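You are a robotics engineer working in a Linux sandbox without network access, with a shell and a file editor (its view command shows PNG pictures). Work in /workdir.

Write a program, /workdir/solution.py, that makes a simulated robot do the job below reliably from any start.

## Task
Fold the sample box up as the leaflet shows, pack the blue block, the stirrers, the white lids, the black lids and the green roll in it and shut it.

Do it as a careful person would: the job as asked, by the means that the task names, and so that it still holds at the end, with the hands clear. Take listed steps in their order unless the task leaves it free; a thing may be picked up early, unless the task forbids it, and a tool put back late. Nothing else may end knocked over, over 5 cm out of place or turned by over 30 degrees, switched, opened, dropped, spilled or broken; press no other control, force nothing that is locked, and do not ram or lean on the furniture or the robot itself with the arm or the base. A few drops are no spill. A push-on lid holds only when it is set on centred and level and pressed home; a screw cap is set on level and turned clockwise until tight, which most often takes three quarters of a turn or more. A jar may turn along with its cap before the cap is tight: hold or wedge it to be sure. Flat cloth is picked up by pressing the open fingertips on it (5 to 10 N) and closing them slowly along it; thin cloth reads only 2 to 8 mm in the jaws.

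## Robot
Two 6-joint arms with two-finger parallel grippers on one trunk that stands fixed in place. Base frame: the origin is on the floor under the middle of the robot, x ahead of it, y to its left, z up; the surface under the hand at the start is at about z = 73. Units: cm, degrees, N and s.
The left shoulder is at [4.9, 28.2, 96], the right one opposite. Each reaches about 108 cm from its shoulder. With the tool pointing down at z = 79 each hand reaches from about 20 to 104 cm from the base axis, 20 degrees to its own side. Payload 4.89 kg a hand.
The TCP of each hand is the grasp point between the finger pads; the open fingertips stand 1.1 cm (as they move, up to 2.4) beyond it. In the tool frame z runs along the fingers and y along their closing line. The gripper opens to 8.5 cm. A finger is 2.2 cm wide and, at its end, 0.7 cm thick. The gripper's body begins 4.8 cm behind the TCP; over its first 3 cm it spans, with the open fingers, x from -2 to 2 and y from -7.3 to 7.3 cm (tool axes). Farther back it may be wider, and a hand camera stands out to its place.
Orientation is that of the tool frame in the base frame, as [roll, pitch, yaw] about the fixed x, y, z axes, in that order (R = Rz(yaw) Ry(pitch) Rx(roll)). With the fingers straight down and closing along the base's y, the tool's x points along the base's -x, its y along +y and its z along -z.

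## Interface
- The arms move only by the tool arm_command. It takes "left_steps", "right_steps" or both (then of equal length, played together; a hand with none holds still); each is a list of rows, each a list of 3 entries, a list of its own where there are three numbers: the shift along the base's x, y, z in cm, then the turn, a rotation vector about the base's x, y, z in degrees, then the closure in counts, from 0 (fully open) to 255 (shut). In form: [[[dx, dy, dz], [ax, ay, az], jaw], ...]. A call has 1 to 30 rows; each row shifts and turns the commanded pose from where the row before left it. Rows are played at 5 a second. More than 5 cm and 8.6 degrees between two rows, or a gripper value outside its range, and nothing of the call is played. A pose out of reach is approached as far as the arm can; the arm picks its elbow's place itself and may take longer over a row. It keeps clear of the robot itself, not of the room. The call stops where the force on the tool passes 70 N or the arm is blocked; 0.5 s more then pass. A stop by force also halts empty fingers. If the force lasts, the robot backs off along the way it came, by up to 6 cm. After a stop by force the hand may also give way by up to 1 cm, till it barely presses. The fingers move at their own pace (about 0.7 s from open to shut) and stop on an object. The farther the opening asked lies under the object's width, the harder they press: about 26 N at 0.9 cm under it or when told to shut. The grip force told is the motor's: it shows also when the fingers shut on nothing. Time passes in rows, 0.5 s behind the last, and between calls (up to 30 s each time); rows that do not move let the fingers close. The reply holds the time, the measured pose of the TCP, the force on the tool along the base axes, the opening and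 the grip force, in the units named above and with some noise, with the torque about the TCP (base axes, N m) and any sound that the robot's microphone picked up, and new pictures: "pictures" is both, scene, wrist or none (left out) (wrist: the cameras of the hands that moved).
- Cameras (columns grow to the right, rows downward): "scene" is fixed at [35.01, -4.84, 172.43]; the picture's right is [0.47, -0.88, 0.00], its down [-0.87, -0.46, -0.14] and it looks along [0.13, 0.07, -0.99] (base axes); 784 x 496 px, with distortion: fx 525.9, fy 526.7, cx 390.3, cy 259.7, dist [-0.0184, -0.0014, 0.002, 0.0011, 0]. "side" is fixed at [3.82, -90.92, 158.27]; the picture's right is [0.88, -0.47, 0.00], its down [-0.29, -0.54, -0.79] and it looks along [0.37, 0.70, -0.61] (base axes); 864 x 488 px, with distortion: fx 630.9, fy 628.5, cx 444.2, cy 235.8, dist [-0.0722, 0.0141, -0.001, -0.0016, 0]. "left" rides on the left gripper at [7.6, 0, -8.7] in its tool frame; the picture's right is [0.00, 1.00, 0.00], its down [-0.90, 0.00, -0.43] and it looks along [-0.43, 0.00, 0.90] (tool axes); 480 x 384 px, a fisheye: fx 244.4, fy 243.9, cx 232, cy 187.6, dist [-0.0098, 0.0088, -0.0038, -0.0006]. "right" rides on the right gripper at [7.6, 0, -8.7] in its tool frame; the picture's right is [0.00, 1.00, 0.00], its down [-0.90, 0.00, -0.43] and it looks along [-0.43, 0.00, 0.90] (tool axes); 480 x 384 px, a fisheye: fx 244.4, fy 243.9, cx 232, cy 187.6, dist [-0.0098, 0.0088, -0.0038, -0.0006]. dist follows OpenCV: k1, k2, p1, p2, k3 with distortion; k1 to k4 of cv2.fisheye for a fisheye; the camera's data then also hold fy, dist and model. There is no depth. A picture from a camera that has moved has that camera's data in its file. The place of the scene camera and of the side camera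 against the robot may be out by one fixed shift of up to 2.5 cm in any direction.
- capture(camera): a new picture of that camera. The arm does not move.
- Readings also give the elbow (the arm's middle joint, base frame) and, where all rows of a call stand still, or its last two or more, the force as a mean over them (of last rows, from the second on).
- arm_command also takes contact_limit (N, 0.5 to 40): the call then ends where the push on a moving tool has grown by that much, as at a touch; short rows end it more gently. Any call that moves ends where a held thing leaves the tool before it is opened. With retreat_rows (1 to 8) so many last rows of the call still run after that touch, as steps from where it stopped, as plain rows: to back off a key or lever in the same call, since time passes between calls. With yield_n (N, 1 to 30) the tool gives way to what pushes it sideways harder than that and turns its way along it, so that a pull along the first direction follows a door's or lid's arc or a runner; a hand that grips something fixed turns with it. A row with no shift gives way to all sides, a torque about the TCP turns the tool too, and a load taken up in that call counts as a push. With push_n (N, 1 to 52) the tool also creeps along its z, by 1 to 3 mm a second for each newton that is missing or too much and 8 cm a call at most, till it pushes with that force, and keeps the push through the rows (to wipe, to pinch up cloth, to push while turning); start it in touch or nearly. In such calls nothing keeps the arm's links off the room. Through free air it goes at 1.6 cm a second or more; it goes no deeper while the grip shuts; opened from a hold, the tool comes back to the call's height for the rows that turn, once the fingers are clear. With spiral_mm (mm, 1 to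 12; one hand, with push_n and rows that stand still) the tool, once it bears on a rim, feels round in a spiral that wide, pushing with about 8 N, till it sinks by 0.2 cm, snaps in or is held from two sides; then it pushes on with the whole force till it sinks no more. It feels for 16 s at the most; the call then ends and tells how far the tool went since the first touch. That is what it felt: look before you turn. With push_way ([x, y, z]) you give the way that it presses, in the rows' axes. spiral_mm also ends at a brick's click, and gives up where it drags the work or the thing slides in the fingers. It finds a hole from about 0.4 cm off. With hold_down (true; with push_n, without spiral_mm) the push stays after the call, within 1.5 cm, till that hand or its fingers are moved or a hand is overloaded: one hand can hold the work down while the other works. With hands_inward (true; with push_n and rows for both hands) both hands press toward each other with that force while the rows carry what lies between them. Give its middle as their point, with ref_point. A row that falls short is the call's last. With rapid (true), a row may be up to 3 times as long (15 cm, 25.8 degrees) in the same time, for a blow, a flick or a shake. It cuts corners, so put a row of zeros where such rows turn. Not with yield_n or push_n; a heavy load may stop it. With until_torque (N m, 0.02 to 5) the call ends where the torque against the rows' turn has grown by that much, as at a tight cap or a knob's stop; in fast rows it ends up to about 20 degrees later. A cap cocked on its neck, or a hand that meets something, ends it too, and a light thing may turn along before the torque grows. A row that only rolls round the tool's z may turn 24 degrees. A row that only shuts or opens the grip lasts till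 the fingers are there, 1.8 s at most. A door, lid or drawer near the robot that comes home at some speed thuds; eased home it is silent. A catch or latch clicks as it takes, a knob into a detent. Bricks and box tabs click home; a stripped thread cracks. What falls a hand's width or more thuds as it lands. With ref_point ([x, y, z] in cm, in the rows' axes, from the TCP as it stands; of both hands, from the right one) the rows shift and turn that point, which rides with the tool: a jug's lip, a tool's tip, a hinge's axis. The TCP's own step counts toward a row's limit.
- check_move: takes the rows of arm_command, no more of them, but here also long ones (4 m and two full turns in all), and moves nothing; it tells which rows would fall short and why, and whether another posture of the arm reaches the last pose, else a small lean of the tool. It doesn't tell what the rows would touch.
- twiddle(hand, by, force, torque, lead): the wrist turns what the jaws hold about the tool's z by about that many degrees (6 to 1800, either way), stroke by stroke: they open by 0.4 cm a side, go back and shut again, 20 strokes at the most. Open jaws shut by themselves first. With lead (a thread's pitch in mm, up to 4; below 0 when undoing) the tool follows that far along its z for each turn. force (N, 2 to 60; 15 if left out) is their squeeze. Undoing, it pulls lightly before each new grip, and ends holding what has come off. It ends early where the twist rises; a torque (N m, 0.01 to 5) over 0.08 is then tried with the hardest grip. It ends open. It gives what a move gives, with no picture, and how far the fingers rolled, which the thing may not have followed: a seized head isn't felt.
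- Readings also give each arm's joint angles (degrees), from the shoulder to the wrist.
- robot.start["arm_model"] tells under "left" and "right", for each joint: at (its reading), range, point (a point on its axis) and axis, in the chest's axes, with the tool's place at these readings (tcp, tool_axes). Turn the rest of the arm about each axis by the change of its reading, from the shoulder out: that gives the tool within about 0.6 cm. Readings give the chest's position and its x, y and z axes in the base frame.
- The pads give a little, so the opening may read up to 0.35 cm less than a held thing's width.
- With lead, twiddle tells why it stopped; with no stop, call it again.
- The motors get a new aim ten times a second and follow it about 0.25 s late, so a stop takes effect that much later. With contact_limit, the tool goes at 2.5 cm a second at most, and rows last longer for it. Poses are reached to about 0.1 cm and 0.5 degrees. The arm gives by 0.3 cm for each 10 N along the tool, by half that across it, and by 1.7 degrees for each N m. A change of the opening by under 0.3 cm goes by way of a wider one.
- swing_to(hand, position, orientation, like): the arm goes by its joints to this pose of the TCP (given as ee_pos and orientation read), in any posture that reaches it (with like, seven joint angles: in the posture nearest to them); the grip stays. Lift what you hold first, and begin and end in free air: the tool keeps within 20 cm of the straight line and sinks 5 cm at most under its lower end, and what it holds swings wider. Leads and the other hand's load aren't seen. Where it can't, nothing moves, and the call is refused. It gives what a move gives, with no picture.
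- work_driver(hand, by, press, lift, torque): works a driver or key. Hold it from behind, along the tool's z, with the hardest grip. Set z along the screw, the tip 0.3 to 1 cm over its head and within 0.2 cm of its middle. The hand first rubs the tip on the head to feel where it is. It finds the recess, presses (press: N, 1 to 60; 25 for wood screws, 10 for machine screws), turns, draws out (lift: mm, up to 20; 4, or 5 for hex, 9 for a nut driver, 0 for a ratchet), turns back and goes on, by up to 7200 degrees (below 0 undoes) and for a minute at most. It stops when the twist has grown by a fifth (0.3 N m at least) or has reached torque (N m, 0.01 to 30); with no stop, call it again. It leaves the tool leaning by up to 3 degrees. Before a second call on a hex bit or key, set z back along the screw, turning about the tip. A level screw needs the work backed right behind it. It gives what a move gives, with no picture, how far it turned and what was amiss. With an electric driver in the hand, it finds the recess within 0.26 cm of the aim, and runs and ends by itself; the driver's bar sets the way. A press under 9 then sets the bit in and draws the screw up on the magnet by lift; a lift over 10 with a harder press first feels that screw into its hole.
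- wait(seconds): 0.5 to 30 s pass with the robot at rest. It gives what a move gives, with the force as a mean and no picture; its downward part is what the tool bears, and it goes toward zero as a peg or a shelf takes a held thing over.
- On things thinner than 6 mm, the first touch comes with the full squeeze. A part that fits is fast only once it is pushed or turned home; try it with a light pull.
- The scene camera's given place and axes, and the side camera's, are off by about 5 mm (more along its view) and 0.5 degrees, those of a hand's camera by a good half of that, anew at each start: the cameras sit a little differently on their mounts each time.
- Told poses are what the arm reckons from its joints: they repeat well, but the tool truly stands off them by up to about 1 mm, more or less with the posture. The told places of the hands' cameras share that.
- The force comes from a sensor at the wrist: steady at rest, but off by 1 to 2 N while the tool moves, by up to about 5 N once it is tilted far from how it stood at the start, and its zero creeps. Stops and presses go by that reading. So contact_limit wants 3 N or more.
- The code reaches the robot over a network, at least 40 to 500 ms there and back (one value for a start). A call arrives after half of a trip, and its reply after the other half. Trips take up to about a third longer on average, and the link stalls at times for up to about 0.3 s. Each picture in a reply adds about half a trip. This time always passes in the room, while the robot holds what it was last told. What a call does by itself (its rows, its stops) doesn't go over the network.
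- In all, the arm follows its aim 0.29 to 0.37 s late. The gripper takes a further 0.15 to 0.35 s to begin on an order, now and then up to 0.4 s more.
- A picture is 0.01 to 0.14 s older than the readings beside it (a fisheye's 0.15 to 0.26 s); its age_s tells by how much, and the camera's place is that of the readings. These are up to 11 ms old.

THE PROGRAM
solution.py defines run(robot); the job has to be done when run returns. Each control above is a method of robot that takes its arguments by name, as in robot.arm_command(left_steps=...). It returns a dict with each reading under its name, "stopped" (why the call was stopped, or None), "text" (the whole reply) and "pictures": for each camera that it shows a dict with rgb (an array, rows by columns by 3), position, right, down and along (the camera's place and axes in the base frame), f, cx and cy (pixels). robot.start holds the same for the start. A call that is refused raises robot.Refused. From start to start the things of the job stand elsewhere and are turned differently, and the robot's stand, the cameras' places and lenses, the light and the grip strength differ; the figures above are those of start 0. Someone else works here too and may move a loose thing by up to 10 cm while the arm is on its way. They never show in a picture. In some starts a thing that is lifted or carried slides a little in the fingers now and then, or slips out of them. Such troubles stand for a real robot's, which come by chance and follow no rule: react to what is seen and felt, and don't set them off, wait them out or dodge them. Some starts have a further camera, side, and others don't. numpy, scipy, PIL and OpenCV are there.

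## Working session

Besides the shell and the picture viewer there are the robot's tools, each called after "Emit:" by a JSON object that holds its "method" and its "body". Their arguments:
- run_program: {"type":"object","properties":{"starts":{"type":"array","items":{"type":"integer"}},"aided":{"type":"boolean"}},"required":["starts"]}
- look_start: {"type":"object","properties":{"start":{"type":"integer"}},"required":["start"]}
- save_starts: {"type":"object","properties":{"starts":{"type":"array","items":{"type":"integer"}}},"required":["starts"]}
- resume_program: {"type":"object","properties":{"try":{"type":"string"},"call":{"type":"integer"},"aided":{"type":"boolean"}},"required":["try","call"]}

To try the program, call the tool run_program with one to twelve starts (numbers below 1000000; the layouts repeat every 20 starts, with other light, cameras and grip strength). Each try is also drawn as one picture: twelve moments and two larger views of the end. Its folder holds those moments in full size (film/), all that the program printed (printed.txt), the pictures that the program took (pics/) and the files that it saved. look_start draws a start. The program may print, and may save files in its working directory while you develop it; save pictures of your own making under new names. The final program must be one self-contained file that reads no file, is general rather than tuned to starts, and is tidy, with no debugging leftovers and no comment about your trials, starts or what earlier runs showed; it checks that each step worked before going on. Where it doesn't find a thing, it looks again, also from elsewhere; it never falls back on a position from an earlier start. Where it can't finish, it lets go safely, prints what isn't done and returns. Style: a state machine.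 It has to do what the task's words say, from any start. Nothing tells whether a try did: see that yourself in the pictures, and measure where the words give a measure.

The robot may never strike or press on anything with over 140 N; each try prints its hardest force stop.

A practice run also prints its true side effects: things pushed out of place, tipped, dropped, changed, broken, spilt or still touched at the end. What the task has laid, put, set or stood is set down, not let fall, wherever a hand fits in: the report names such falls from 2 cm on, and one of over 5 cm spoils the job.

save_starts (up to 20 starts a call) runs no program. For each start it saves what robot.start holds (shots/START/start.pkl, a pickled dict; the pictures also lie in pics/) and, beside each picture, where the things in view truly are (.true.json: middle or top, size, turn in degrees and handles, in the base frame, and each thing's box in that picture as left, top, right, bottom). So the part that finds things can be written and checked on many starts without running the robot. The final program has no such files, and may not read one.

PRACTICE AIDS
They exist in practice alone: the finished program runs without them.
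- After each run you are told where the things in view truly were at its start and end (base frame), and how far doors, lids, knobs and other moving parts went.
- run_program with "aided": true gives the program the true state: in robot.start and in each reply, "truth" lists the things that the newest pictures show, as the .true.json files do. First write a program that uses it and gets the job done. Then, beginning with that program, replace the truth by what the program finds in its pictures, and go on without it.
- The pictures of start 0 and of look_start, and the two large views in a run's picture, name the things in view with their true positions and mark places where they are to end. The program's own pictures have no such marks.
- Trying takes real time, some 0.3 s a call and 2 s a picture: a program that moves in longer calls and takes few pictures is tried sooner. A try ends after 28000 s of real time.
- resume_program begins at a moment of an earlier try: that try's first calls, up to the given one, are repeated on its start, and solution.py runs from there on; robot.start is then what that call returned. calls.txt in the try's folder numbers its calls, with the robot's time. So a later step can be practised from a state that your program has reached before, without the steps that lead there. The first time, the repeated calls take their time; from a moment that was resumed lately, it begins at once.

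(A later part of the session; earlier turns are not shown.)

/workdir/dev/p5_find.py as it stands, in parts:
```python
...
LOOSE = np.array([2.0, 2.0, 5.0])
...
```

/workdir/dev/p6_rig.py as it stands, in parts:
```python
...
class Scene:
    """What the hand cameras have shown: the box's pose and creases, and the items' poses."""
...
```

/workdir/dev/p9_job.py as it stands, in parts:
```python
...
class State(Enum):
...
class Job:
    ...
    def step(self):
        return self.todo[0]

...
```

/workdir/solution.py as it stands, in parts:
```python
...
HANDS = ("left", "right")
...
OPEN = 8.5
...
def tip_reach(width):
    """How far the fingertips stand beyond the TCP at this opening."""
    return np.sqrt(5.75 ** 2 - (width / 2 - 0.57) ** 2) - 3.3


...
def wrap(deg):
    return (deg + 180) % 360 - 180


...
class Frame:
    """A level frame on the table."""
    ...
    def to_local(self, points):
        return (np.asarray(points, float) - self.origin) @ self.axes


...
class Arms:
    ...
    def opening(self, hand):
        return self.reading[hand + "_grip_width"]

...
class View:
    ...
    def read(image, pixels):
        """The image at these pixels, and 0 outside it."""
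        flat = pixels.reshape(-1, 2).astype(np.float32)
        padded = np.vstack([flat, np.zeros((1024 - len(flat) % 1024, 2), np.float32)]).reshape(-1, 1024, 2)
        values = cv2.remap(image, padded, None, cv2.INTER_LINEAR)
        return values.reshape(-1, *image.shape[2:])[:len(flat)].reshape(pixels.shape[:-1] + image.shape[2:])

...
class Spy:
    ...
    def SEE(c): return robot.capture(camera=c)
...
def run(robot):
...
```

```bash
cd /workdir && cat dev/old_fold.py dev/e4.py dev/e7.py dev/e9.py dev/lib.py dev/t2.py
```

```text
class Folder:
    def __init__(self, robot, box):
        self.robot, self.arms, self.box = robot, Arms(robot), box
        self.holder = None

    def hand(self, side):
        """The hand on that side of the box: +1 is the box's left, seen from its front."""
        return "left" if side * cos(self.box.yaw) > 0 else "right"

    def go(self, side, *ways, **options):
        if self.holder == side:
            self.let_go()
        return self.arms.move(self.box, {self.hand(side): list(ways)}, **options)

    def tip(self, side):
        return self.box.to_local(self.arms.tip(self.hand(side)))

    def axes(self, side):
        return self.box.axes.T @ self.arms.aim[self.hand(side)][1]

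    def felt(self, side):
        return self.arms.force(self.hand(side)) @ self.box.axes

    def let_go(self):
        self.arms.unpress(self.hand(self.holder))
        self.holder = None

    def rise(self, side, height=8.0):
        """The waypoint straight above the hand."""
        if self.holder == side:
            self.let_go()
        u, v, z = self.tip(side)
        return Way([u, v, max(z, height)], self.axes(side), self.arms.width[self.hand(side)], step=2.5)

    def hold_floor(self, side, u=0.0, v=2.5, other=None, newtons=26, axes=None):
        axes = facing(90 * side, 10) if axes is None else axes
        tracks = {self.hand(side): [self.rise(side), Way([u, v * side, 8], axes, OPEN),
                                    Way([u, v * side, CARD + 0.4], axes, OPEN, step=2.5)]}
        if other is not None:
            tracks[self.hand(-side)] = [self.rise(-side), other]
        self.arms.move(self.box, tracks)
        for hand in tracks:
            self.arms.settle(hand)
        TAG('press')
        self.arms.press(self.hand(side), newtons)
        self.holder = side

    def bite(self, side, corner, out, length, newtons):
        """Brings the fingertips down beside an edge and pushes on it; returns the reach at which they push so hard."""
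        reach = length - newtons / 30
        TAG('edge')
        self.go(side, corner(length + 0.7, 1.0, 3.0), corner(length + 0.7, -0.05, 0.6), corner(reach, -0.05, 0.5, 1))
        for _ in range(3):
            missing = newtons - self.felt(side) @ out
            if missing < 4:
                return reach - missing / 30
            reach -= missing / 30
            self.go(side, corner(reach, -0.05, 0.5, 1))
        raise Failed("the fingers found no edge to lift")

    def fold_flap(self, side, hinge, heading, length, angle, width=OPEN, dwell=2.0, camera=0):
        """Lifts a flat flap by friction on its edge, gets under it and bends it over."""
        out, axes = np.array([cos(heading), sin(heading), 0]), facing(heading + camera)

        def corner(reach, z, step=1.0, rest=0):
            return Way(np.array([*hinge, z]) + reach * out, axes, width, step, -PAD_HALF * out, rest)

        tight = self.bite(side, corner, out, length, 16)
        arc = [corner((tight + a / 400) * cos(a), (tight + a / 400) * sin(a)) for a in range(8, 65, 8)]
        TAG('lift')
        self.go(side, *arc)
        SEE(self.hand(side))
        drop = 1.2
        under = [corner(length + 0.6, 0.9 * length + 0.4, 2.0), corner(length + 0.6, 0.5, 2.0)]
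        arc = [corner(length * cos(a) + 0.1, max(0.5, length * sin(a) - drop)) for a in (25, 37, 49, 61, 75)]
        radius = length - drop
        over = [corner(radius * cos(a) + MID * sin(a), radius * sin(a) + MID - MID * cos(a)) for a in np.linspace(90, angle, 7)]
        over[-1].rest = round(5 * dwell)
        TAG('over')
        self.go(side, *under, *arc, *over)
        SEE(self.hand(side))
        TAG('back')
        self.go(side, corner(-0.7 * radius, 0.7 * radius + 0.3, 1.5), corner(0, radius + 0.3, 1.5), corner(length * 0.6, 8, 3.0))
        SEE(self.hand(side))

    def lift_wall(self, side, end, angle=72):
        """Lifts the front or back wall by friction on its side edge, with the side of one pad."""
        out, radius = np.array([0, side, 0.0]), 4.3
        width = 1.5 if end < 0 else 0.6

        def edge(reach, z, step=1.0, rest=0, a=0):
            lean = 0 if end < 0 else max(20 - a, 0) - max(a - 45, 0) * 0.6
            axes = facing(90 * side, lean, 0)
            pad = -PAD_HALF * out + (width + PAD_THICK) / 2 * axes[:, 1] * np.sign(axes[0, 1])
            point = [end * (END_U + radius * cos(a)), side * reach, z + radius * sin(a) + 0.37 * sin(max(lean, 0))]
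            return Way(point, axes, width, step, pad, rest)

        self.hold_floor(-side, u=end * 1.0, v=1.5, newtons=50, other=edge(SIDE_V + 0.9, 8, 4.0))
        tight = self.bite(side, edge, out, SIDE_V, 26)
        arc = [edge(tight, 0, 0.7, a=a) for a in np.linspace(0, angle, 9)[1:]]
        arc[-1].rest = 3
        TAG('lift')
        self.go(side, *arc)
        SEE('side')
        self.go(side, edge(SIDE_V + 1.0, 0, 1.0, a=angle), edge(SIDE_V + 4.0, 2, 3.0, a=angle))

    def roll_front(self, side):
        def back(inward, z, width, heading=90, step=1.5, rest=0):
            reach = PAD_HALF * abs(cos(heading)) + (width / 2 + PAD_THICK) * sin(heading)
            return Way([inward - END_U - reach, 2 * side, z], facing(heading * side), width, step, rest=rest)

        def around(u, z, width, step=0.8, rest=0):
            return Way([u - END_U, 2 * side, z], facing(90 * side), width, step, rest=rest)

        if self.holder != -side or not SKIP:
            self.hold_floor(-side, u=3.5, v=1.5, axes=facing(0, 18), other=back(-10.6, 8, 0, 170, 4.0), newtons=30)
        rise = [back(-10.2 * cos(a) - 0.1, 10.2 * sin(a) - 2.2 + a / 100, 0, min(170, 230 - 1.8 * a)) for a in range(22, 78, 11)]
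        over = [back(0.1 + 4.3 * sin(a), 4.9 + 4.0 * cos(a) + a / 200, OPEN, step=1.2) for a in range(0, 91, 15)]
        down = [back(4.3, 3.6, OPEN, step=0.7), back(4.35, 3.2, 6.5, step=0.6), back(4.35, 2.8, 4.0, step=0.6, rest=1),
                back(4.35, 0.6, 4.0, step=0.8, rest=1)]
        TAG('up')
        self.go(side, back(-10.4, 1.4, 0, 170, 2.5), *rise, back(-2.0, 8.8, OPEN), *over, *down)
        SEE('side')
        TAG('pinch')
        self.go(side, around(1.2, 0.7, 3.0, 0.3), around(0.8, 0.8, 2.2, 0.3), around(0.35, 1.2, 0.0, 0.2, rest=3))
        SEE('side')
        self.go(side, around(0.35, 0.7, 0.0, 0.3, rest=1))
        SEE('side')
        TAG('off')
        self.go(side, around(0.35, 0.9, 3.7, rest=3), around(0.35, 8, 3.7, 2.5))
        SEE('side')

    def fold_side(self, side):
        self.hold_floor(-side, other=Way([0, side * 16.2, 8], facing(90 * side), OPEN))
        self.fold_flap(side, (0, side * SIDE_V), 90 * side, WALL, 168, dwell=1)

    def fold_ear(self, side, end):
        """Sweeps the ear round with the inner finger, then pinches it to its side wall."""
        axes, width, z = facing(180), 5.0, 2.5

        def inner(along, inward, z, step=1.4):
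            point = [end * (EAR_U + along), side * (SIDE_V - inward), z]
            return Way(point, axes, width, step, [0, -side * (width + PAD_THICK) / 2, 0])

        arc = [inner(3.9 * cos(a), 3.9 * sin(a), z) for a in range(-60, 121, 20)]
        pinch = [end * (EAR_U - 3.0), side * (SIDE_V - 0.8), z]
        TAG('sweep')
        self.go(side, self.rise(side), inner(1.8, -4.2, 8, 4.0), inner(1.8, -4.2, z, 2.5), *arc, Way(pinch, axes, width, 1.0),
                Way(pinch, axes, 2.2, rest=5))
        SEE(self.hand(side))
        TAG('off')
        self.go(side, Way(pinch, axes, width, rest=4), *arc[:-4:-1], inner(0.7, 3.9, 8, 2.5))
        SEE(self.hand(side))

    def raise_back(self, side):
        """Takes a lid wing as a handle and swings the back wall up against the ears."""
        hinge = np.array([END_U, 0, MID])

        def handle(angle, width, clear=0.0, step=1.6, rest=0):
            swing = rot_y(-angle)
            point = hinge + swing @ [12.6 + clear * sin(30), side * 9.1, 1.2 + clear * cos(30)]
            return Way(point, swing @ facing(180, 30, 0), width, step, rest=rest)

        self.hold_floor(-side, u=-1.0, v=5.0, other=handle(0, 4.0, 8, 4.0), axes=facing(-90 * side, 15))
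        TAG('grip')
        self.go(side, handle(0, 4.0, step=2.5), handle(0, 0, rest=6))
        SEE(self.hand(side))
        TAG('swing')
        self.go(side, *[handle(a, 0) for a in range(8, 49, 8)])
        SEE('side')
        self.go(side, *[handle(a, 0) for a in range(56, 97, 8)], handle(96, 0, rest=4))
        SEE('side')
        self.go(side, *[handle(a, 0) for a in range(88, 47, -8)], handle(48, 3.0, rest=4))
        SEE('side')
        self.go(side, handle(48, 3.0, 6, 2.5))
        SEE('side')

    def shut_lid(self, side):
        axes = facing(90 * side, 15)

        def corner(u, z, step=1.6, rest=0):
            return Way([u, 3 * side, z], axes, 0, step, [-PAD_THICK, 0, 0], rest)

        def behind(a):
            return corner(END_U + 19.2 * cos(a) + MID, 19.2 * sin(a) - 1.8)

        def on_lid(a, r=12.0, **how):
            return corner(END_U - r * cos(a) + MID * sin(a), WALL + MID + r * sin(a) + MID * cos(a), **how)

        guide = turn([-15 * -side, 0, 0]) @ facing(180, 12)

        def post(z, step=4.0, u=-6.6):
            return Way([u, -6 * side, z], guide, 0, step, [PAD_HALF, 0, 0])

        self.arms.move(self.box, {
            self.hand(-side): [self.rise(-side), post(9), post(9), post(5.6, 2.0)],
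            self.hand(side): [self.rise(side, 22), corner(26.5, 22, 4.0), corner(26.5, 9, 3.0)]})
        self.arms.press(self.hand(-side), 20)
        self.holder = -side
        SEE('side')
        TAG('behind')
        self.go(side, *[behind(a) for a in range(34, 91, 8)])
        SEE('side')
        self.go(side, *[on_lid(a) for a in range(85, 39, -9)])
        SEE('side')
        self.go(side, *[on_lid(a, step=1.0) for a in (32, 24)])
        SEE(self.hand(-side))
        self.go(side, *[on_lid(a, step=0.6) for a in (16, 8)])
        SEE(self.hand(-side))
        SEE('side')
        TAG('guide off')
        self.go(-side, post(6.0, 1.0, -7.2), post(9, 2.0, -12))
        SEE(self.hand(-side))
        TAG('home')
        self.go(side, on_lid(0, step=0.5), on_lid(-2.5, step=0.3, rest=5))
        SEE(self.hand(-side))
        self.go(side, on_lid(4, step=0.5), self.rise(side, 12))
        SEE(self.hand(-side))
        self.arms.wait(3)
        SEE('side')
def run(robot):
    f=begin(robot,42.9,1.3,0.0,1)
    A=facing(180)
    f.go(-1, Way([-7.1,-2,7],A,0), Way([-7.1,-2,5.6],A,0), Way([-7.1,-2,4.5],A,0,0.3,rest=2))
    LOG(f.arms.reading['text'])
    r=SEE('right')
    for t in r['truth']:
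        if 'box' in t['name']: LOG(t['name'], t.get('centre'), t.get('now'))
    f.go(-1, Way([-7.1,-2,8],A,0))
    SEE('right')
    f.hold_floor(1,u=0,v=2.0,other=Way([9,-16,8],A,5))
    f.fold_ear(-1,1)
    f.hold_floor(-1,u=0,v=2.0,other=Way([9,16,8],A,5))
    f.fold_ear(1,1)
    SEE('scene')
    # drag toward the robot
    f.arms.move(f.box,{'right':[Way([0,-2,0.0],f.axes(-1),OPEN), Way([-3.5,-2,0.0],f.axes(-1),OPEN,0.7)]}); f.holder=None
    r=SEE('right'); b=DBG['box']
    f.box.__init__(b['centre'][0],b['centre'][1],73,b['yaw']+90)
    for side in (1,-1):
        f.hold_floor(-side,u=20,v=2.5,other=Way([20.8,side*15,8],facing(90*side),0))
        f.fold_flap(side,(20.8,side*9.2),90*side,3.9,176,width=0,dwell=1)
    f.hold_floor(1,u=18,v=4.0,other=Way([32.5,-4.5,8],facing(-179),0))
    f.fold_flap(-1,(26.67,-4.5),0,3.95,178,width=0,dwell=1,camera=-179)
    SEE('scene')
SKIP=False
def run(robot):
    f=begin(robot,39.8,1.7,-1.0,1)
    f.raise_back(-1)
    f.shut_lid(-1)
SKIP=False
def run(robot):
    f=begin(robot,42.9,1.3,0.0,-1)
    side=1
    out, radius, width = np.array([0, side, 0.0]), 4.3, 0.6
    def edge(reach, z, step=1.0, rest=0, a=0):
        lean = -max(a - 30, 0) * 0.6
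        axes = facing(90 * side, lean, 0)
        pad = -PAD_HALF * out + (width + PAD_THICK) / 2 * axes[:, 1] * np.sign(axes[0, 1])
        point = [END_U + radius * cos(a), side * reach, z + radius * sin(a)]
        return Way(point, axes, width, step, pad, rest)
    f.hold_floor(-side, u=3.0, v=2.0, newtons=50, other=edge(SIDE_V + 0.9, 8, 4.0), axes=facing(-90*side,12))
    tight = f.bite(side, edge, out, SIDE_V, 23)
    SEE('left')
    for grp in ([9,18,27],[36,45,54],[63,72]):
        f.go(side, *[edge(tight, 0, 0.7, a=a) for a in grp]); SEE('side')
    f.go(side, edge(SIDE_V + 1.0, 0, 1.0, a=72), edge(SIDE_V + 6.0, 0, 3.0, a=72))
    SEE('side')
    axes = facing(90 * side, 15)
    def corner(u, z, step=1.8, rest=0):
        return Way([u, 5 * side, z], axes, 0, step, [-PAD_THICK, 0, 0], rest)
    def behind(a):
        return corner(END_U + 23.1 * cos(a) + MID, max(1.5, 23.1 * sin(a) - 2.2))
    f.go(side, f.rise(side, 15))
    f.hold_floor(-side,u=-0.5,v=4.5,other=corner(31.3, 15, 4.0),axes=facing(-90*side,15))
    f.go(side, corner(31.3, 2.5, 3.0))
    SEE('side')
    f.go(side, *[behind(a) for a in range(12, 53, 8)]); SEE('side')
    f.go(side, *[behind(a) for a in (60,68,76,84,92)]); SEE('side')
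    f.go(side, *[behind(a) for a in (80,68,56,44,32)], corner(29,20,3.0)); SEE('side')
    # straddle
    def straddle(s, other):
        ax=facing(90*s,10)
        def w(a): return Way([END_U+8.3*cos(a)-4.6, 2*s, CARD+0.3+8.3*sin(a)], ax, OPEN, 1.5)
        f.arms.move(f.box,{f.hand(s):[f.rise(s,20), Way([9.5,2*s,14],ax,OPEN), w(42), w(28), w(14), w(0)], f.hand(-s):[f.rise(-s,18), other]})
        TAG('press'); f.arms.press(f.hand(s), 45); f.holder=s
    for s in (1,-1):
        straddle(s, Way([20.8,-s*15,14],facing(-90*s),0))
        SEE('side'); b=DBG['box']
        f.box.__init__(b['centre'][0],b['centre'][1],73,b['yaw']+90)
        f.fold_flap(-s,(20.8,-s*9.2),-90*s,3.9,176,width=0,dwell=1)
    f.go(1, f.rise(1), Way([32.5,4.5,8],facing(179),0))
    f.fold_flap(1,(26.67,4.5),0,3.95,145,width=0,dwell=1,camera=179)
    f.go(1, f.rise(1,18))
    f.go(-1, Way([11.3,-2,2],f.axes(-1),OPEN,1.0), Way([9,-2,8],f.axes(-1),OPEN,1.5), Way([2,-8,14],f.axes(-1),OPEN))
    SEE('side')
import glob, pickle, sys, os, time, json
src=''.join(open(f).read() for f in sorted(glob.glob('/workdir/dev/p[0-9]_*.py')))
exec(compile(src,'lib','exec'))
np.set_printoptions(suppress=True, precision=2, linewidth=200)
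from util import montage
from PIL import Image
def own_gripper(p,width=OPEN):
    R=np.array([p['right'],p['down'],p['along']]).T
    C=np.array([[0,1,0],[-0.9026,0,-0.4305],[-0.4305,0,0.9026]]).T
    axes=R@C.T
    return (np.array(p['position'])-axes@[7.6,0,-8.7],axes,width)
def survey(s):
    out,t0=pickle.load(open(glob.glob(f'/workdir/runs/*_start{s}/survey.pkl')[0],'rb'))
    T={t['name']:t for t in t0}
    for _,_,tr in out: T.update({t['name']:t for t in tr})
    mounts={h:np.zeros(6) for h in HANDS}; V={}; tone={}
    for tag,p,_ in out:
        for h in HANDS:
            v=View(h,p[h],mounts[h],[own_gripper(p[k]) for k in HANDS])
            if h not in tone: tone[h]=v.table_tone()
            V[tag+h[0]]=v.classify(tone[h])
    return V,T,mounts
from lib import *
for s in map(int,sys.argv[1:]):
    V,T,m=survey(s); b=T['sample box']; tr=np.array([*b['centre'][:2],b['yaw']+90])
    p0=search_box([V['Al'],V['Ar']],{},(48,0,0),24,180)
    p2,q2=fit_box([V[k] for k in ('Al','Ar','Bl','Br')],{},p0,LOOSE,True)
    line=f'{s} {np.array([*(p2-tr)[:2],wrap(p2[2]-tr[2])])} {q2:.2f}'; t=time.time()
    for it in packing_list():
        c=T[it.name]; tr=np.array([*c['centre'][:2],c['yaw']])
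        def e(p):
            d=np.hypot(*(p-tr)[:2]); return f'{d:.2f}'+('' if it.round else f'/{wrap(2*(p[2]-tr[2]))/2:.0f}')
        r=[search_item(V[k],it,(52,0),42,0) for k in ('Al','Ar')]
        k=int(r[1][1]>r[0][1]); v=V[('Al','Ar')[k]]
        line+=f' |{it.name[:3]} {r[k][1]:.2f} {e(r[k][0])}>{e(fit_item(v,it,r[k][0],0)[0])} o{r[1-k][1]:.2f}'+('!' if np.hypot(*(r[1-k][0]-tr)[:2])>2 else '')
        for k in ('Dl','Dr'):
            if np.linalg.norm(own_gripper(V[k].picture)[0][:2]-tr[:2])<1:
                p,q=search_item(V[k],it,tr+[1,1,0],5,0); line+=f' D{q:.2f} {e(p)}>{e(fit_item(V[k],it,p,0)[0])}'
    print(line,round(time.time()-t,1))
```

View /workdir/start0/pics/000_scene.png

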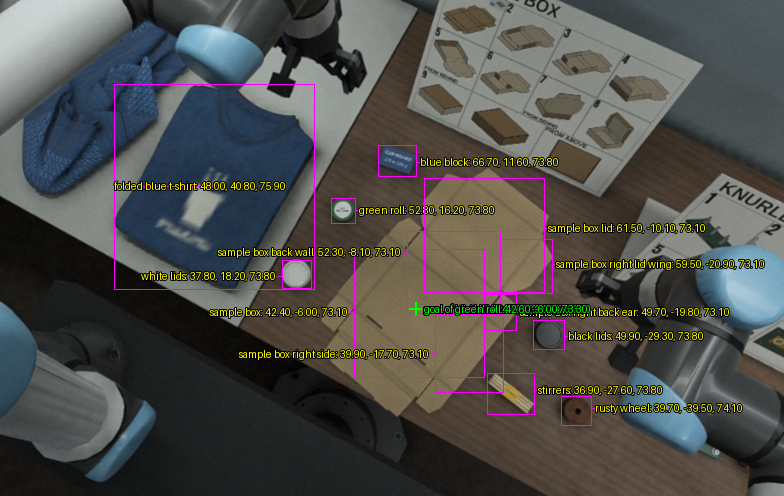

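```bash
cd /workdir && cp dev/dbg.py dev/old/dbg_old.py && cat > dev/dbg.py <<'EOF'


import pickle, time, traceback, base64
np.set_printoptions(suppress=True, precision=2)
def LOG(*a):
    with open('log.txt', 'a') as f: print(*a, file=f)
SHORT={'right side':'RS','left side':'LS','right front ear':'RFE','left front ear':'LFE','right back ear':'RBE','left back ear':'LBE','front wall':'FW','wall top':'WT','inner wall':'IW','back wall':'BW','lid':'LID','lid flap':'FLAP','right lid wing':'RW','left lid wing':'LW'}
MINE={**SHORT,'flap':'FLAP','right wing':'RW','left wing':'LW'}
DBG = {'n': 0, 'job': None, 'truth': {}, 'takes': 0, 'tag': ''}
def note_truth(r):
    for t in r.get('truth', []): DBG['truth'][t['name']] = t
def truth_line(r):
    o = []; d = {}
    for t in r.get('truth', []):
        if t['name'] == 'sample box': o.insert(0, f"box{t['centre']} yaw{wrap(t['yaw']+90):.1f} tilt{t['tilt']}")
        elif 'now' in t and t['name'][11:] in SHORT: d[SHORT[t['name'][11:]]] = t['now']
    return ' '.join(o + [f'{k}={d[k]:.0f}' for k in SHORT.values() if k in d and abs(d[k]) > 1.5])
class Spy:
    def __init__(s, robot, start=None):
        s.r = robot; s.start = start or robot.start; s.Refused = robot.Refused; note_truth(robot.start)
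    def __getattr__(s, name):
        def call(**kw):
            r = getattr(s.r, name)(**kw); DBG['n'] += 1; sc = DBG['job'].scene; note_truth(r)
            F = sc.box if sc.pose is not None else Frame(0, 0, 73, 0)
            o = f"  [{DBG['n']}]"
            if name == 'capture': o += f" SEE {kw['camera']} " + truth_line(r)
            elif name == 'check_move': o += ' check ' + ('SHORT' if 'fall short' in r['text'] else 'ok')
            else:
                o += f" t={r['t']}" + (' cl' if 'contact_limit' in kw else '') + (' press' if 'push_n' in kw else '')
                for h in HANDS:
                    R = Rotation.from_euler('xyz', r[h+'_orientation'], degrees=True).as_matrix(); w = r[h+'_grip_width']
                    p = F.to_local(np.array(r[h+'_ee_pos']) + R[:, 2]*tip_reach(min(w, OPEN))); f = np.array(r[h+'_ft_force']) @ F.axes
                    if h+'_steps' in kw or name != 'arm_command': o += f" | {h[0].upper()} {p[0]:.2f},{p[1]:.2f},{p[2]:.2f} F{f[0]:.0f},{f[1]:.0f},{f[2]:.0f} w{w:.2f}"
                    elif abs(f[2]) > 4: o += f" | {h[0]} {f[2]:.0f}N"
                o += ' ' + ' '.join(l[:160] for l in r['text'].split('\n') if not l.startswith(('t:', 'left_', 'right_', 'chest', 'left joints', 'right joints')))
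            LOG(o)
            return r
        return call
_take = Scene.take
def take(self, hands=HANDS):
    _take(self, hands)
    DBG['takes'] += 1
    pickle.dump(dict(n=DBG['n'], tag=DBG['tag'], pictures={v.name: v.picture for v in self.views},
                     grippers=[(*self.arms.pose(h), self.arms.opening(h)) for h in HANDS], truth=dict(DBG['truth']),
                     pose=self.pose, level=self.level, angles=self.angles, mounts=self.mounts, tones=self.table_tones,
                     items={i.name: i.pose for i in self.items}), open(f"take_{DBG['n']:03d}.pkl", 'wb'))
Scene.take = take
_fit_box = fit_box
def fit_box(views, angles, pose, spread, calibrate=False):
    p, q = _fit_box(views, angles, pose, spread, calibrate)
    t = DBG['truth'].get('sample box'); e = ''
    if t: e = f"err {np.array([*(p[:2]-t['centre'][:2]), wrap(p[2]-t['yaw']-90)])}"
    LOG(f"    fit {'L' if spread is LOOSE else 'T'} {p} share {q:.2f} {e}")
    return p, q
_crease_range = crease_range
def crease_range(views, angles, pose, name):
    r = _crease_range(views, angles, pose, name); LOG(f"    crease {MINE[name]} {r[0]}..{r[1]}"); return r
_spot = Scene.spot
def spot(self, item, around, shift):
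    r = _spot(self, item, around, shift); t = DBG['truth'].get(item.name); e = ''
    if r and t: e = f"err {item.pose[:2]-t['centre'][:2]}" + ('' if item.round else f" {wrap(2*(item.pose[2]-t['yaw']))/2:.0f}")
    if not r or shift > 4 or DBG['tag'].startswith(('PACK', 'CHECK_PACK', 'CLEAR')): LOG(f"    spot {item.name} r{shift} {'seen' if r else 'NOT SEEN'} {item.pose} {e}")
    return r
Scene.spot = spot
def snapshot(job):
    sc, rig = job.scene, job.rig
    return dict(mounts=sc.mounts, tones=sc.table_tones, pose=sc.pose, level=sc.level, angles=sc.angles,
                items=[i.pose for i in sc.items], todo=[s.name for s in job.todo], packed=[i.name for i in job.packed],
                holder=rig.holder, felt=rig.felt_table, aim=rig.arms.aim, width=rig.arms.width, n=DBG['n'],
                reading={k: v for k, v in rig.arms.reading.items() if k not in ('pictures', 'truth')}, start=DBG['start'])
class DevJob(Job):
    STOP = None
def _wrap_state(state):
    name = state.name.lower()
    def method(self):
        DBG['tag'] = state.name + ' ' + (self.step.name if self.todo else '')
        if state is State.CHOOSE:
            pickle.dump(snapshot(self), open(f"state_{DBG['n']:03d}.pkl", 'wb'))
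            if self.todo and self.step.name == self.STOP: return State.END
        else: LOG(f"== {DBG['tag']} (after call {DBG['n']}, cpu {time.process_time():.0f})")
        if state is State.SURVEY and DBG.get('resume'):
            DBG['resume'] = False; self.scene.take(); self.scene.wide_views = self.scene.views; return State.CHOOSE
        try: return getattr(Job, name)(self)
        except (Failed, self.refused) as e:
            LOG(f"!! {type(e).__name__} {e}"); raise
    setattr(DevJob, name, method)
for _s in State:
    if _s is not State.END: _wrap_state(_s)
def dev_run(robot, blob=None, stop=None):
    S = pickle.loads(base64.b64decode(blob)) if blob else None
    DBG['start'] = S['start'] if S else {k: v for k, v in robot.start.items() if k not in ('pictures', 'truth')}
    job = DBG['job'] = DevJob(Spy(robot, DBG['start'])); job.STOP = stop
    if S:
        sc, rig = job.scene, job.rig
        sc.mounts, sc.table_tones, sc.pose, sc.level, sc.angles = S['mounts'], S['tones'], S['pose'], S['level'], S['angles']
        for i, p in zip(sc.items, S['items']): i.pose = p
        job.todo = [s for s in job.todo if s.name in S['todo']]; job.packed = [i for i in sc.items if i.name in S['packed']]
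        rig.holder, rig.felt_table, rig.arms.aim, rig.arms.width, rig.arms.reading = S['holder'], S['felt'], S['aim'], S['width'], S['reading']
        DBG['n'] = S['n']; DBG['resume'] = True
    try: job.run()
    except Exception:
        LOG(traceback.format_exc()); print(traceback.format_exc())
    LOG(f"== END t={job.rig.arms.reading['t']} calls {DBG['n']} cpu {time.process_time():.0f}")
EOF
cat > B <<'EOF'
#!/usr/bin/env python3
"""B [try call] [stop=step name]: dev build"""
import sys, glob, base64, py_compile, os
os.chdir('/workdir')
a = [x for x in sys.argv[1:] if not x.startswith('stop=')]; stop = next((x[5:] for x in sys.argv[1:] if x.startswith('stop=')), None)
blob = base64.b64encode(open(glob.glob(f'runs/{a[0]}*/state_{int(a[1]):03d}.pkl')[0], 'rb').read()).decode() if a else None
src = ''.join(open(f).read() for f in sorted(glob.glob('dev/p[0-9]_*.py')) + ['dev/dbg.py'])
open('solution.py', 'w').write(src + f'\ndef run(robot):\n    dev_run(robot, {blob!r}, {stop!r})\n')
py_compile.compile('solution.py', doraise=True); os.system('date')
EOF
cat > L <<'EOF'
#!/bin/bash
# L prefix : print printed + log
d=$(ls -d /workdir/runs/$1* | tail -1); echo $d; cat $d/printed.txt | tail -20; cat $d/log.txt
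EOF
./B && python3 -m pyflakes solution.py 2>/dev/null | head; ls runs; ls runs/025*; head -5 runs/025*/calls.txt
```

```text
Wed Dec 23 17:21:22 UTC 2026
002_start4
003_start4
004_start4
005_start4
006_start4
007_start4
008_start4
009_start4
010_start4
011_start4
012_start4
013_start4
014_start4
015_start4
016_start4
017_start4
018_start4
019_start4
020_start4
021_start4
022_start4
023_start20
023_start21
023_start22
023_start23
023_start24
023_start25
023_start26
023_start27
023_start28
023_start29
023_start30
023_start31
024_start4
025_start4
calls.txt
film
film.png
log.txt
pics
printed.txt
solution.py
1 4.0 s arm_command
2 5.6 s arm_command
3 8.2 s arm_command
4 10.5 s arm_command
5 10.6 s capture
```

Emit:
{"method": "run_program", "body": {"starts": [4,1,7,16], "aided": true}}

```text
start 4: the program ran to its end; ended at 235 s after 120 calls; force stops 0; side effects: none; picture: runs/026_start4/film.png
truly, at the start (base frame, cm): sample box middle [42.5, 1.1, 73.1], turned -89.0 degrees; blue block middle [62.1, 22.0, 73.8], turned 149.0 degrees; sample box inside top [42.7, 1.1, 73.3], turned -89.0 degrees; stirrers middle [27.8, -20.6, 73.8], turned 146.0 degrees; white lids middle [26.8, 22.0, 73.8], turned -41.0 degrees; black lids middle [47.7, -26.2, 73.8], turned 142.0 degrees; green roll middle [42.0, 21.1, 73.8], turned -106.0 degrees; sample box right lid wing middle [62.5, -9.6, 73.1], turned to 0.0 degrees (shut 90.0, open 0.0); sample box right back ear middle [52.6, -10.7, 73.1], turned to 0.0 degrees (shut 90.0, open 0.0); leaflet middle [68.6, -51.5, 86.3], turned -90.0 degrees; folded blue t-shirt middle [43.1, 45.8, 75.9], turned -89.0 degrees; leaflet middle [83.7, -2.2, 86.3], turned -90.0 degrees; folded red t-shirt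 middle [43.8, 46.1, 73.9], turned -91.0 degrees; sample box right side middle [42.7, -10.9, 73.1], turned to 0.0 degrees (shut 90.0, open 0.0); brass thumb nut middle [42.7, -45.7, 79.9], turned -90.0 degrees; sample box lid middle [62.0, 1.4, 73.1], turned to 0.0 degrees (shut 90.0, open 0.0)
truly, at the end (base frame, cm): sample box middle [42.7, 1.1, 73.1], turned -90.0 degrees; blue block middle [62.1, 22.0, 73.8], turned 149.0 degrees; sample box inside top [42.9, 1.1, 73.3], turned -90.0 degrees; stirrers middle [27.8, -20.6, 73.8], turned 146.0 degrees; white lids middle [26.8, 22.0, 73.8], turned -41.0 degrees; black lids middle [47.7, -26.2, 73.8], turned 142.0 degrees; green roll middle [42.1, 23.1, 73.8], turned -106.0 degrees; sample box left back ear middle [52.2, 12.7, 75.2], turned to -34.2 degrees (shut 90.0, open 0.0); sample box right back ear middle [52.3, -10.3, 75.2], turned to -34.1 degrees (shut 90.0, open 0.0); sample box left side middle [42.7, 11.1, 75.5], turned to 81.1 degrees (shut 90.0, open 0.0); sample box right side middle [42.8, -8.9, 75.5], turned to 81.1 degrees (shut 90.0, open 0.0); sample box left front ear middle [35.0, 8.2, 75.9], turned to 82.4 degrees (shut 90.0, open 0.0); sample box left lid wing middle [62.5, 12.2, 73.2], turned to -0.0 degrees (shut 90.0, open 0.0); sample box right front ear middle [35.1, -6.1, 75.9], turned to 82.6 degrees (shut 90.0, open 0.0); sample box right lid wing middle [62.6, -9.8, 73.2], turned to 0.0 degrees (shut 90.0, open 0.0); brass thumb nut middle [42.7, -45.7, 79.9], turned -90.0 degrees
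truly, parts that move: sample box right lid wing turns from 90 (shut) to 0 (open) degrees: 0 at the start, 0 to 0 on the way, 0 at the end; sample box right back ear turns from 90 (shut) to 0 (open) degrees: 0 at the start, -67.3 to 0 on the way, -34.1 at the end; sample box right side turns from 90 (shut) to 0 (open) degrees: 0 at the start, 0 to 158.5 on the way, 81.1 at the end; sample box lid turns from 90 (shut) to 0 (open) degrees: 0 at the start, 0 to 0 on the way, 0 at the end; sample box left back ear turns from 90 (shut) to 0 (open) degrees: 0 at the start, -63 to 0.1 on the way, -34.2 at the end; sample box left side turns from 90 (shut) to 0 (open) degrees: 0 at the start, 0 to 157.2 on the way, 81.1 at the end; sample box left lid wing turns from 90 (shut) to 0 (open) degrees: 0 at the start, 0 to 0 on the way, -0 at the end; sample box back wall turns from 90 (shut) to 0 (open) degrees: -0 at the start, -0 to 0.1 on the way, 0 at the end
FOLD: the box is out of sight
CHECK_FOLD: the front wall rests at 44 degrees
FOLD: the box is out of sight
CHECK_FOLD: the front wall rests at 44 degrees
FOLD: the box is out of sight
CHECK_FOLD: the front wall rests at 44 degrees
FOLD: the box is out of sight
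CHECK_FOLD: the front wall rests at 44 degrees
Not done: roll the front wall over
Not done: fold the right back ear in
Not done: fold the left back ear in
Not done: lift the back wall
Not done: raise the back wall
Not done: fold the right wing up
Not done: fold the left wing up
Not done: fold the lid's flap up
Not done: pack the blue block
Not done: pack the stirrers
Not done: pack the white lids
Not done: pack the black lids
Not done: pack the green roll
Not done: shut the lid

start 1: the program ran to its end; ended at 227 s after 120 calls; force stops 0; side effects: none; picture: runs/026_start1/film.png
truly, at the start (base frame, cm): sample box middle [39.4, 0.8, 73.1], turned -87.0 degrees; blue block middle [57.9, 25.8, 73.8], turned 37.0 degrees; sample box inside top [39.6, 0.8, 73.3], turned -87.0 degrees; stirrers middle [24.6, -20.5, 73.8], turned -88.0 degrees; white lids middle [36.1, 24.6, 73.8], turned -102.0 degrees; black lids middle [51.7, -21.9, 73.8], turned 9.0 degrees; green roll middle [44.0, 21.0, 73.8], turned -144.0 degrees; sample box right lid wing middle [59.8, -9.0, 73.1], turned to 0.0 degrees (shut 90.0, open 0.0); sample box right back ear middle [50.0, -10.6, 73.1], turned to 0.0 degrees (shut 90.0, open 0.0); folded blue t-shirt middle [43.1, 50.8, 75.9], turned -89.0 degrees; sample box left lid wing middle [58.6, 12.9, 73.1], turned to 0.0 degrees (shut 90.0, open 0.0); leaflet middle [68.6, -46.5, 86.3], turned -90.0 degrees; folded red t-shirt middle [43.8, 51.1, 73.9], turned -91.0 degrees; brass thumb nut middle [42.7, -40.7, 79.9], turned -90.0 degrees; sample box left back ear middle [48.7, 13.4, 73.1], turned to 0.0 degrees (shut 90.0, open 0.0); sample box lid middle [58.9, 1.9, 73.1], turned to 0.0 degrees (shut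 90.0, open 0.0)
truly, at the end (base frame, cm): sample box middle [39.6, 0.9, 73.1], turned -87.0 degrees; blue block middle [57.9, 25.8, 73.8], turned 37.0 degrees; sample box inside top [39.8, 0.9, 73.3], turned -87.0 degrees; stirrers middle [24.6, -20.5, 73.8], turned -88.0 degrees; white lids middle [36.1, 24.6, 73.8], turned -102.0 degrees; black lids middle [51.7, -21.9, 73.8], turned 9.0 degrees; green roll middle [44.1, 23.0, 73.8], turned -144.0 degrees; sample box left back ear middle [48.6, 12.8, 75.2], turned to -34.6 degrees (shut 90.0, open 0.0); sample box right back ear middle [49.7, -10.1, 75.2], turned to -33.2 degrees (shut 90.0, open 0.0); sample box left side middle [39.2, 10.9, 75.5], turned to 81.3 degrees (shut 90.0, open 0.0); sample box right side middle [40.1, -9.1, 75.5], turned to 80.9 degrees (shut 90.0, open 0.0); brass thumb nut middle [42.7, -40.7, 79.9], turned -90.0 degrees; sample box left lid wing middle [59.0, 12.8, 73.2], turned to -0.0 degrees (shut 90.0, open 0.0); sample box right lid wing middle [59.9, -9.2, 73.2], turned to 0.0 degrees (shut 90.0, open 0.0); rusty wheel middle [34.7, -29.5, 74.1], turned -90.0 degrees; sample box right front ear middle [32.3, -6.6, 75.9], turned to 82.9 degrees (shut 90.0, open 0.0)
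truly, parts that move: sample box right lid wing turns from 90 (shut) to 0 (open) degrees: 0 at the start, 0 to 0 on the way, 0 at the end; sample box right back ear turns from 90 (shut) to 0 (open) degrees: 0 at the start, -62.5 to 0 on the way, -33.2 at the end; sample box left lid wing turns from 90 (shut) to 0 (open) degrees: 0 at the start, 0 to 0 on the way, -0 at the end; sample box left back ear turns from 90 (shut) to 0 (open) degrees: 0 at the start, -67.3 to 0.1 on the way, -34.6 at the end; sample box lid turns from 90 (shut) to 0 (open) degrees: 0 at the start, 0 to 0 on the way, 0 at the end; sample box right side turns from 90 (shut) to 0 (open) degrees: 0 at the start, 0 to 157.1 on the way, 80.9 at the end; sample box left side turns from 90 (shut) to 0 (open) degrees: 0 at the start, 0 to 158.5 on the way, 81.3 at the end; sample box back wall turns from 90 (shut) to 0 (open) degrees: -0 at the start, -0 to 0.1 on the way, 0 at the end
FOLD: the box is out of sight
CHECK_FOLD: the front wall rests at 44 degrees
FOLD: the box is out of sight
CHECK_FOLD: the front wall rests at 44 degrees
FOLD: the box is out of sight
CHECK_FOLD: the front wall rests at 46 degrees
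FOLD: the box is out of sight
CHECK_FOLD: the front wall rests at 46 degrees
Not done: roll the front wall over
Not done: fold the right back ear in
Not done: fold the left back ear in
Not done: lift the back wall
Not done: raise the back wall
Not done: fold the right wing up
Not done: fold the left wing up
Not done: fold the lid's flap up
Not done: pack the blue block
Not done: pack the stirrers
Not done: pack the white lids
Not done: pack the black lids
Not done: pack the green roll
Not done: shut the lid

start 7: the program ran to its end; ended at 271 s after 166 calls; force stops 0; side effects: none; picture: runs/026_start7/film.png
truly, at the start (base frame, cm): sample box middle [66.3, -0.8, 73.1], turned 89.0 degrees; blue block middle [68.5, 20.9, 73.8], turned -132.0 degrees; sample box inside top [66.1, -0.8, 73.3], turned 89.0 degrees; stirrers middle [51.4, -21.8, 73.8], turned -169.0 degrees; white lids middle [43.9, 20.6, 73.8], turned 157.0 degrees; black lids middle [63.4, -23.8, 73.8], turned 20.0 degrees; green roll middle [52.2, 19.7, 73.8], turned 37.0 degrees; brass thumb nut middle [57.7, -45.7, 79.9], turned -90.0 degrees; folded blue t-shirt middle [58.1, 45.8, 75.9], turned -89.0 degrees; folded red t-shirt middle [58.8, 46.1, 73.9], turned -91.0 degrees; rusty wheel middle [49.7, -34.5, 74.1], turned -90.0 degrees; sample box left side middle [66.1, -12.8, 73.1], turned to 0.0 degrees (shut 90.0, open 0.0); yellow bridge middle [57.7, -51.5, 78.6], turned -90.0 degrees; sample box left back ear middle [56.2, -12.6, 73.1], turned to 0.0 degrees (shut 90.0, open 0.0); sample box left front ear middle [76.4, -12.9, 73.1], turned to -0.0 degrees (shut 90.0, open 0.0); new wheel middle [57.7, -51.5, 76.9], turned -90.0 degrees
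truly, at the end (base frame, cm): sample box middle [66.7, -0.6, 73.1], turned 91.0 degrees; blue block middle [68.5, 21.8, 73.8], turned -132.0 degrees; sample box inside top [66.5, -0.6, 73.3], turned 91.0 degrees; stirrers middle [51.4, -21.8, 73.8], turned -169.0 degrees; white lids middle [43.9, 20.6, 73.8], turned 157.0 degrees; black lids middle [63.4, -23.8, 73.8], turned 20.0 degrees; green roll middle [52.2, 19.7, 73.8], turned 37.0 degrees; sample box left back ear middle [57.3, -12.2, 75.2], turned to -34.2 degrees (shut 90.0, open 0.0); sample box right back ear middle [57.0, 10.7, 75.2], turned to -31.5 degrees (shut 90.0, open 0.0); sample box left lid wing middle [47.0, -11.8, 73.2], turned to -0.0 degrees (shut 90.0, open 0.0); sample box right lid wing middle [46.7, 10.2, 73.2], turned to -0.0 degrees (shut 90.0, open 0.0); rusty wheel middle [49.7, -34.5, 74.1], turned -90.0 degrees; sample box left side middle [66.8, -10.6, 75.5], turned to 81.2 degrees (shut 90.0, open 0.0); sample box right side middle [66.6, 9.4, 75.5], turned to 80.6 degrees (shut 90.0, open 0.0); sample box lid middle [47.1, -0.8, 73.2], turned to -0.0 degrees (shut 90.0, open 0.0); brass thumb nut middle [57.7, -45.7, 79.9], turned -90.0 degrees
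truly, parts that move: sample box left side turns from 90 (shut) to 0 (open) degrees: 0 at the start, 0 to 158.1 on the way, 81.2 at the end; sample box left back ear turns from 90 (shut) to 0 (open) degrees: 0 at the start, -65.7 to 0.1 on the way, -34.2 at the end; sample box left front ear turns from 90 (shut) to 0 (open) degrees: -0 at the start, -65.8 to 156 on the way, 83.2 at the end; sample box left lid wing turns from 90 (shut) to 0 (open) degrees: 0 at the start, 0 to 0 on the way, -0 at the end; sample box right lid wing turns from 90 (shut) to 0 (open) degrees: 0 at the start, 0 to 0 on the way, -0 at the end; sample box right back ear turns from 90 (shut) to 0 (open) degrees: 0 at the start, -45.2 to 0 on the way, -31.5 at the end; sample box right side turns from 90 (shut) to 0 (open) degrees: 0 at the start, 0 to 152.1 on the way, 80.6 at the end; sample box lid turns from 90 (shut) to 0 (open) degrees: 0 at the start, 0 to 0 on the way, -0 at the end
FOLD: the box is out of sight
SURVEY: the box is out of sight
SURVEY: the box is out of sight
SURVEY: the box is out of sight
SURVEY: the box is out of sight
SURVEY: the box is out of sight
SURVEY: the box is out of sight
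SURVEY: the box is out of sight
SURVEY: the box is out of sight
Not done: roll the front wall over
Not done: fold the right back ear in
Not done: fold the left back ear in
Not done: lift the back wall
Not done: raise the back wall
Not done: fold the right wing up
Not done: fold the left wing up
Not done: fold the lid's flap up
Not done: pack the blue block
Not done: pack the stirrers
Not done: pack the white lids
Not done: pack the black lids
Not done: pack the green roll
Not done: shut the lid

start 16: the program ran to its end; ended at 251 s after 135 calls; force stops 0; side effects: none; picture: runs/026_start16/film.png
truly, at the start (base frame, cm): sample box middle [46.9, 10.2, 73.1], turned -62.0 degrees; blue block middle [77.6, 31.6, 73.8], turned 156.0 degrees; sample box inside top [47.1, 10.3, 73.3], turned -62.0 degrees; stirrers middle [41.7, -14.2, 73.8], turned -95.0 degrees; white lids middle [37.0, 29.1, 73.8], turned -94.0 degrees; black lids middle [61.3, -14.6, 73.8], turned 86.0 degrees; green roll middle [57.2, 33.2, 73.8], turned -42.0 degrees; folded blue t-shirt middle [53.1, 55.8, 75.9], turned -89.0 degrees; sample box right side middle [52.5, -0.4, 73.1], turned to 0.0 degrees (shut 90.0, open 0.0); sample box right front ear middle [43.5, -5.2, 73.1], turned to -0.0 degrees (shut 90.0, open 0.0); folded red t-shirt middle [53.8, 56.1, 73.9], turned -91.0 degrees; rusty wheel middle [44.7, -24.5, 74.1], turned -90.0 degrees; sample box right back ear middle [61.3, 4.3, 73.1], turned to 0.0 degrees (shut 90.0, open 0.0); brass thumb nut middle [52.7, -35.7, 79.9], turned -90.0 degrees; sample box left lid wing middle [59.3, 29.2, 73.1], turned to 0.0 degrees (shut 90.0, open 0.0); sample box front wall middle [38.0, 5.5, 73.1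], turned to -0.0 degrees (shut 90.0, open 0.0)
truly, at the end (base frame, cm): sample box middle [47.1, 10.2, 73.1], turned -63.0 degrees; blue block middle [79.5, 32.6, 73.8], turned 157.0 degrees; sample box inside top [47.2, 10.3, 73.3], turned -63.0 degrees; stirrers middle [41.7, -14.2, 73.8], turned -95.0 degrees; white lids middle [37.0, 29.1, 73.8], turned -94.0 degrees; black lids middle [61.3, -14.6, 73.8], turned 86.0 degrees; green roll middle [51.2, 33.1, 73.8], turned -42.0 degrees; brass thumb nut middle [52.7, -35.7, 79.9], turned -90.0 degrees; sample box left back ear middle [50.3, 24.8, 75.2], turned to -33.1 degrees (shut 90.0, open 0.0); sample box left side middle [42.5, 19.1, 75.5], turned to 81.0 degrees (shut 90.0, open 0.0); rusty wheel middle [44.7, -24.5, 74.1], turned -90.0 degrees; sample box left front ear middle [37.0, 13.1, 75.9], turned to 82.9 degrees (shut 90.0, open 0.0); sample box back wall middle [56.0, 14.8, 73.1], turned to 0.0 degrees (shut 90.0, open 0.0); yellow bridge middle [52.7, -41.5, 78.6], turned -90.0 degrees; sample box right side middle [51.7, 1.2, 75.5], turned to 79.2 degrees (shut 90.0, open 0.0); sample box right back ear middle [60.8, 4.6, 75.2], turned to -27.0 degrees (shut 90.0, open 0.0)
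truly, parts that move: sample box right side turns from 90 (shut) to 0 (open) degrees: 0 at the start, 0 to 150.8 on the way, 79.2 at the end; sample box right front ear turns from 90 (shut) to 0 (open) degrees: -0 at the start, -40.8 to 155.4 on the way, 85.2 at the end; sample box right back ear turns from 90 (shut) to 0 (open) degrees: 0 at the start, -40.7 to 0 on the way, -27 at the end; sample box left lid wing turns from 90 (shut) to 0 (open) degrees: 0 at the start, 0 to 0 on the way, 0 at the end; sample box front wall turns from 90 (shut) to 0 (open) degrees: -0 at the start, -0 to 21.4 on the way, 21.4 at the end; sample box left back ear turns from 90 (shut) to 0 (open) degrees: 0 at the start, -59.9 to 0.1 on the way, -33.1 at the end; sample box back wall turns from 90 (shut) to 0 (open) degrees: -0 at the start, -0 to 0.2 on the way, 0 at the end; sample box left side turns from 90 (shut) to 0 (open) degrees: 0 at the start, 0 to 156.2 on the way, 81 at the end
FOLD: the box is out of sight
CHECK_FOLD: the front wall rests at 44 degrees
FOLD: the box is out of sight
CHECK_FOLD: the front wall rests at 44 degrees
FOLD: the box is out of sight
CHECK_FOLD: the front wall rests at 46 degrees
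FOLD: the box is out of sight
CHECK_FOLD: the front wall rests at 44 degrees
Not done: roll the front wall over
Not done: fold the right back ear in
Not done: fold the left back ear in
Not done: lift the back wall
Not done: raise the back wall
Not done: fold the right wing up
Not done: fold the left wing up
Not done: fold the lid's flap up
Not done: pack the blue block
Not done: pack the stirrers
Not done: pack the white lids
Not done: pack the black lids
Not done: pack the green roll
Not done: shut the lid
```

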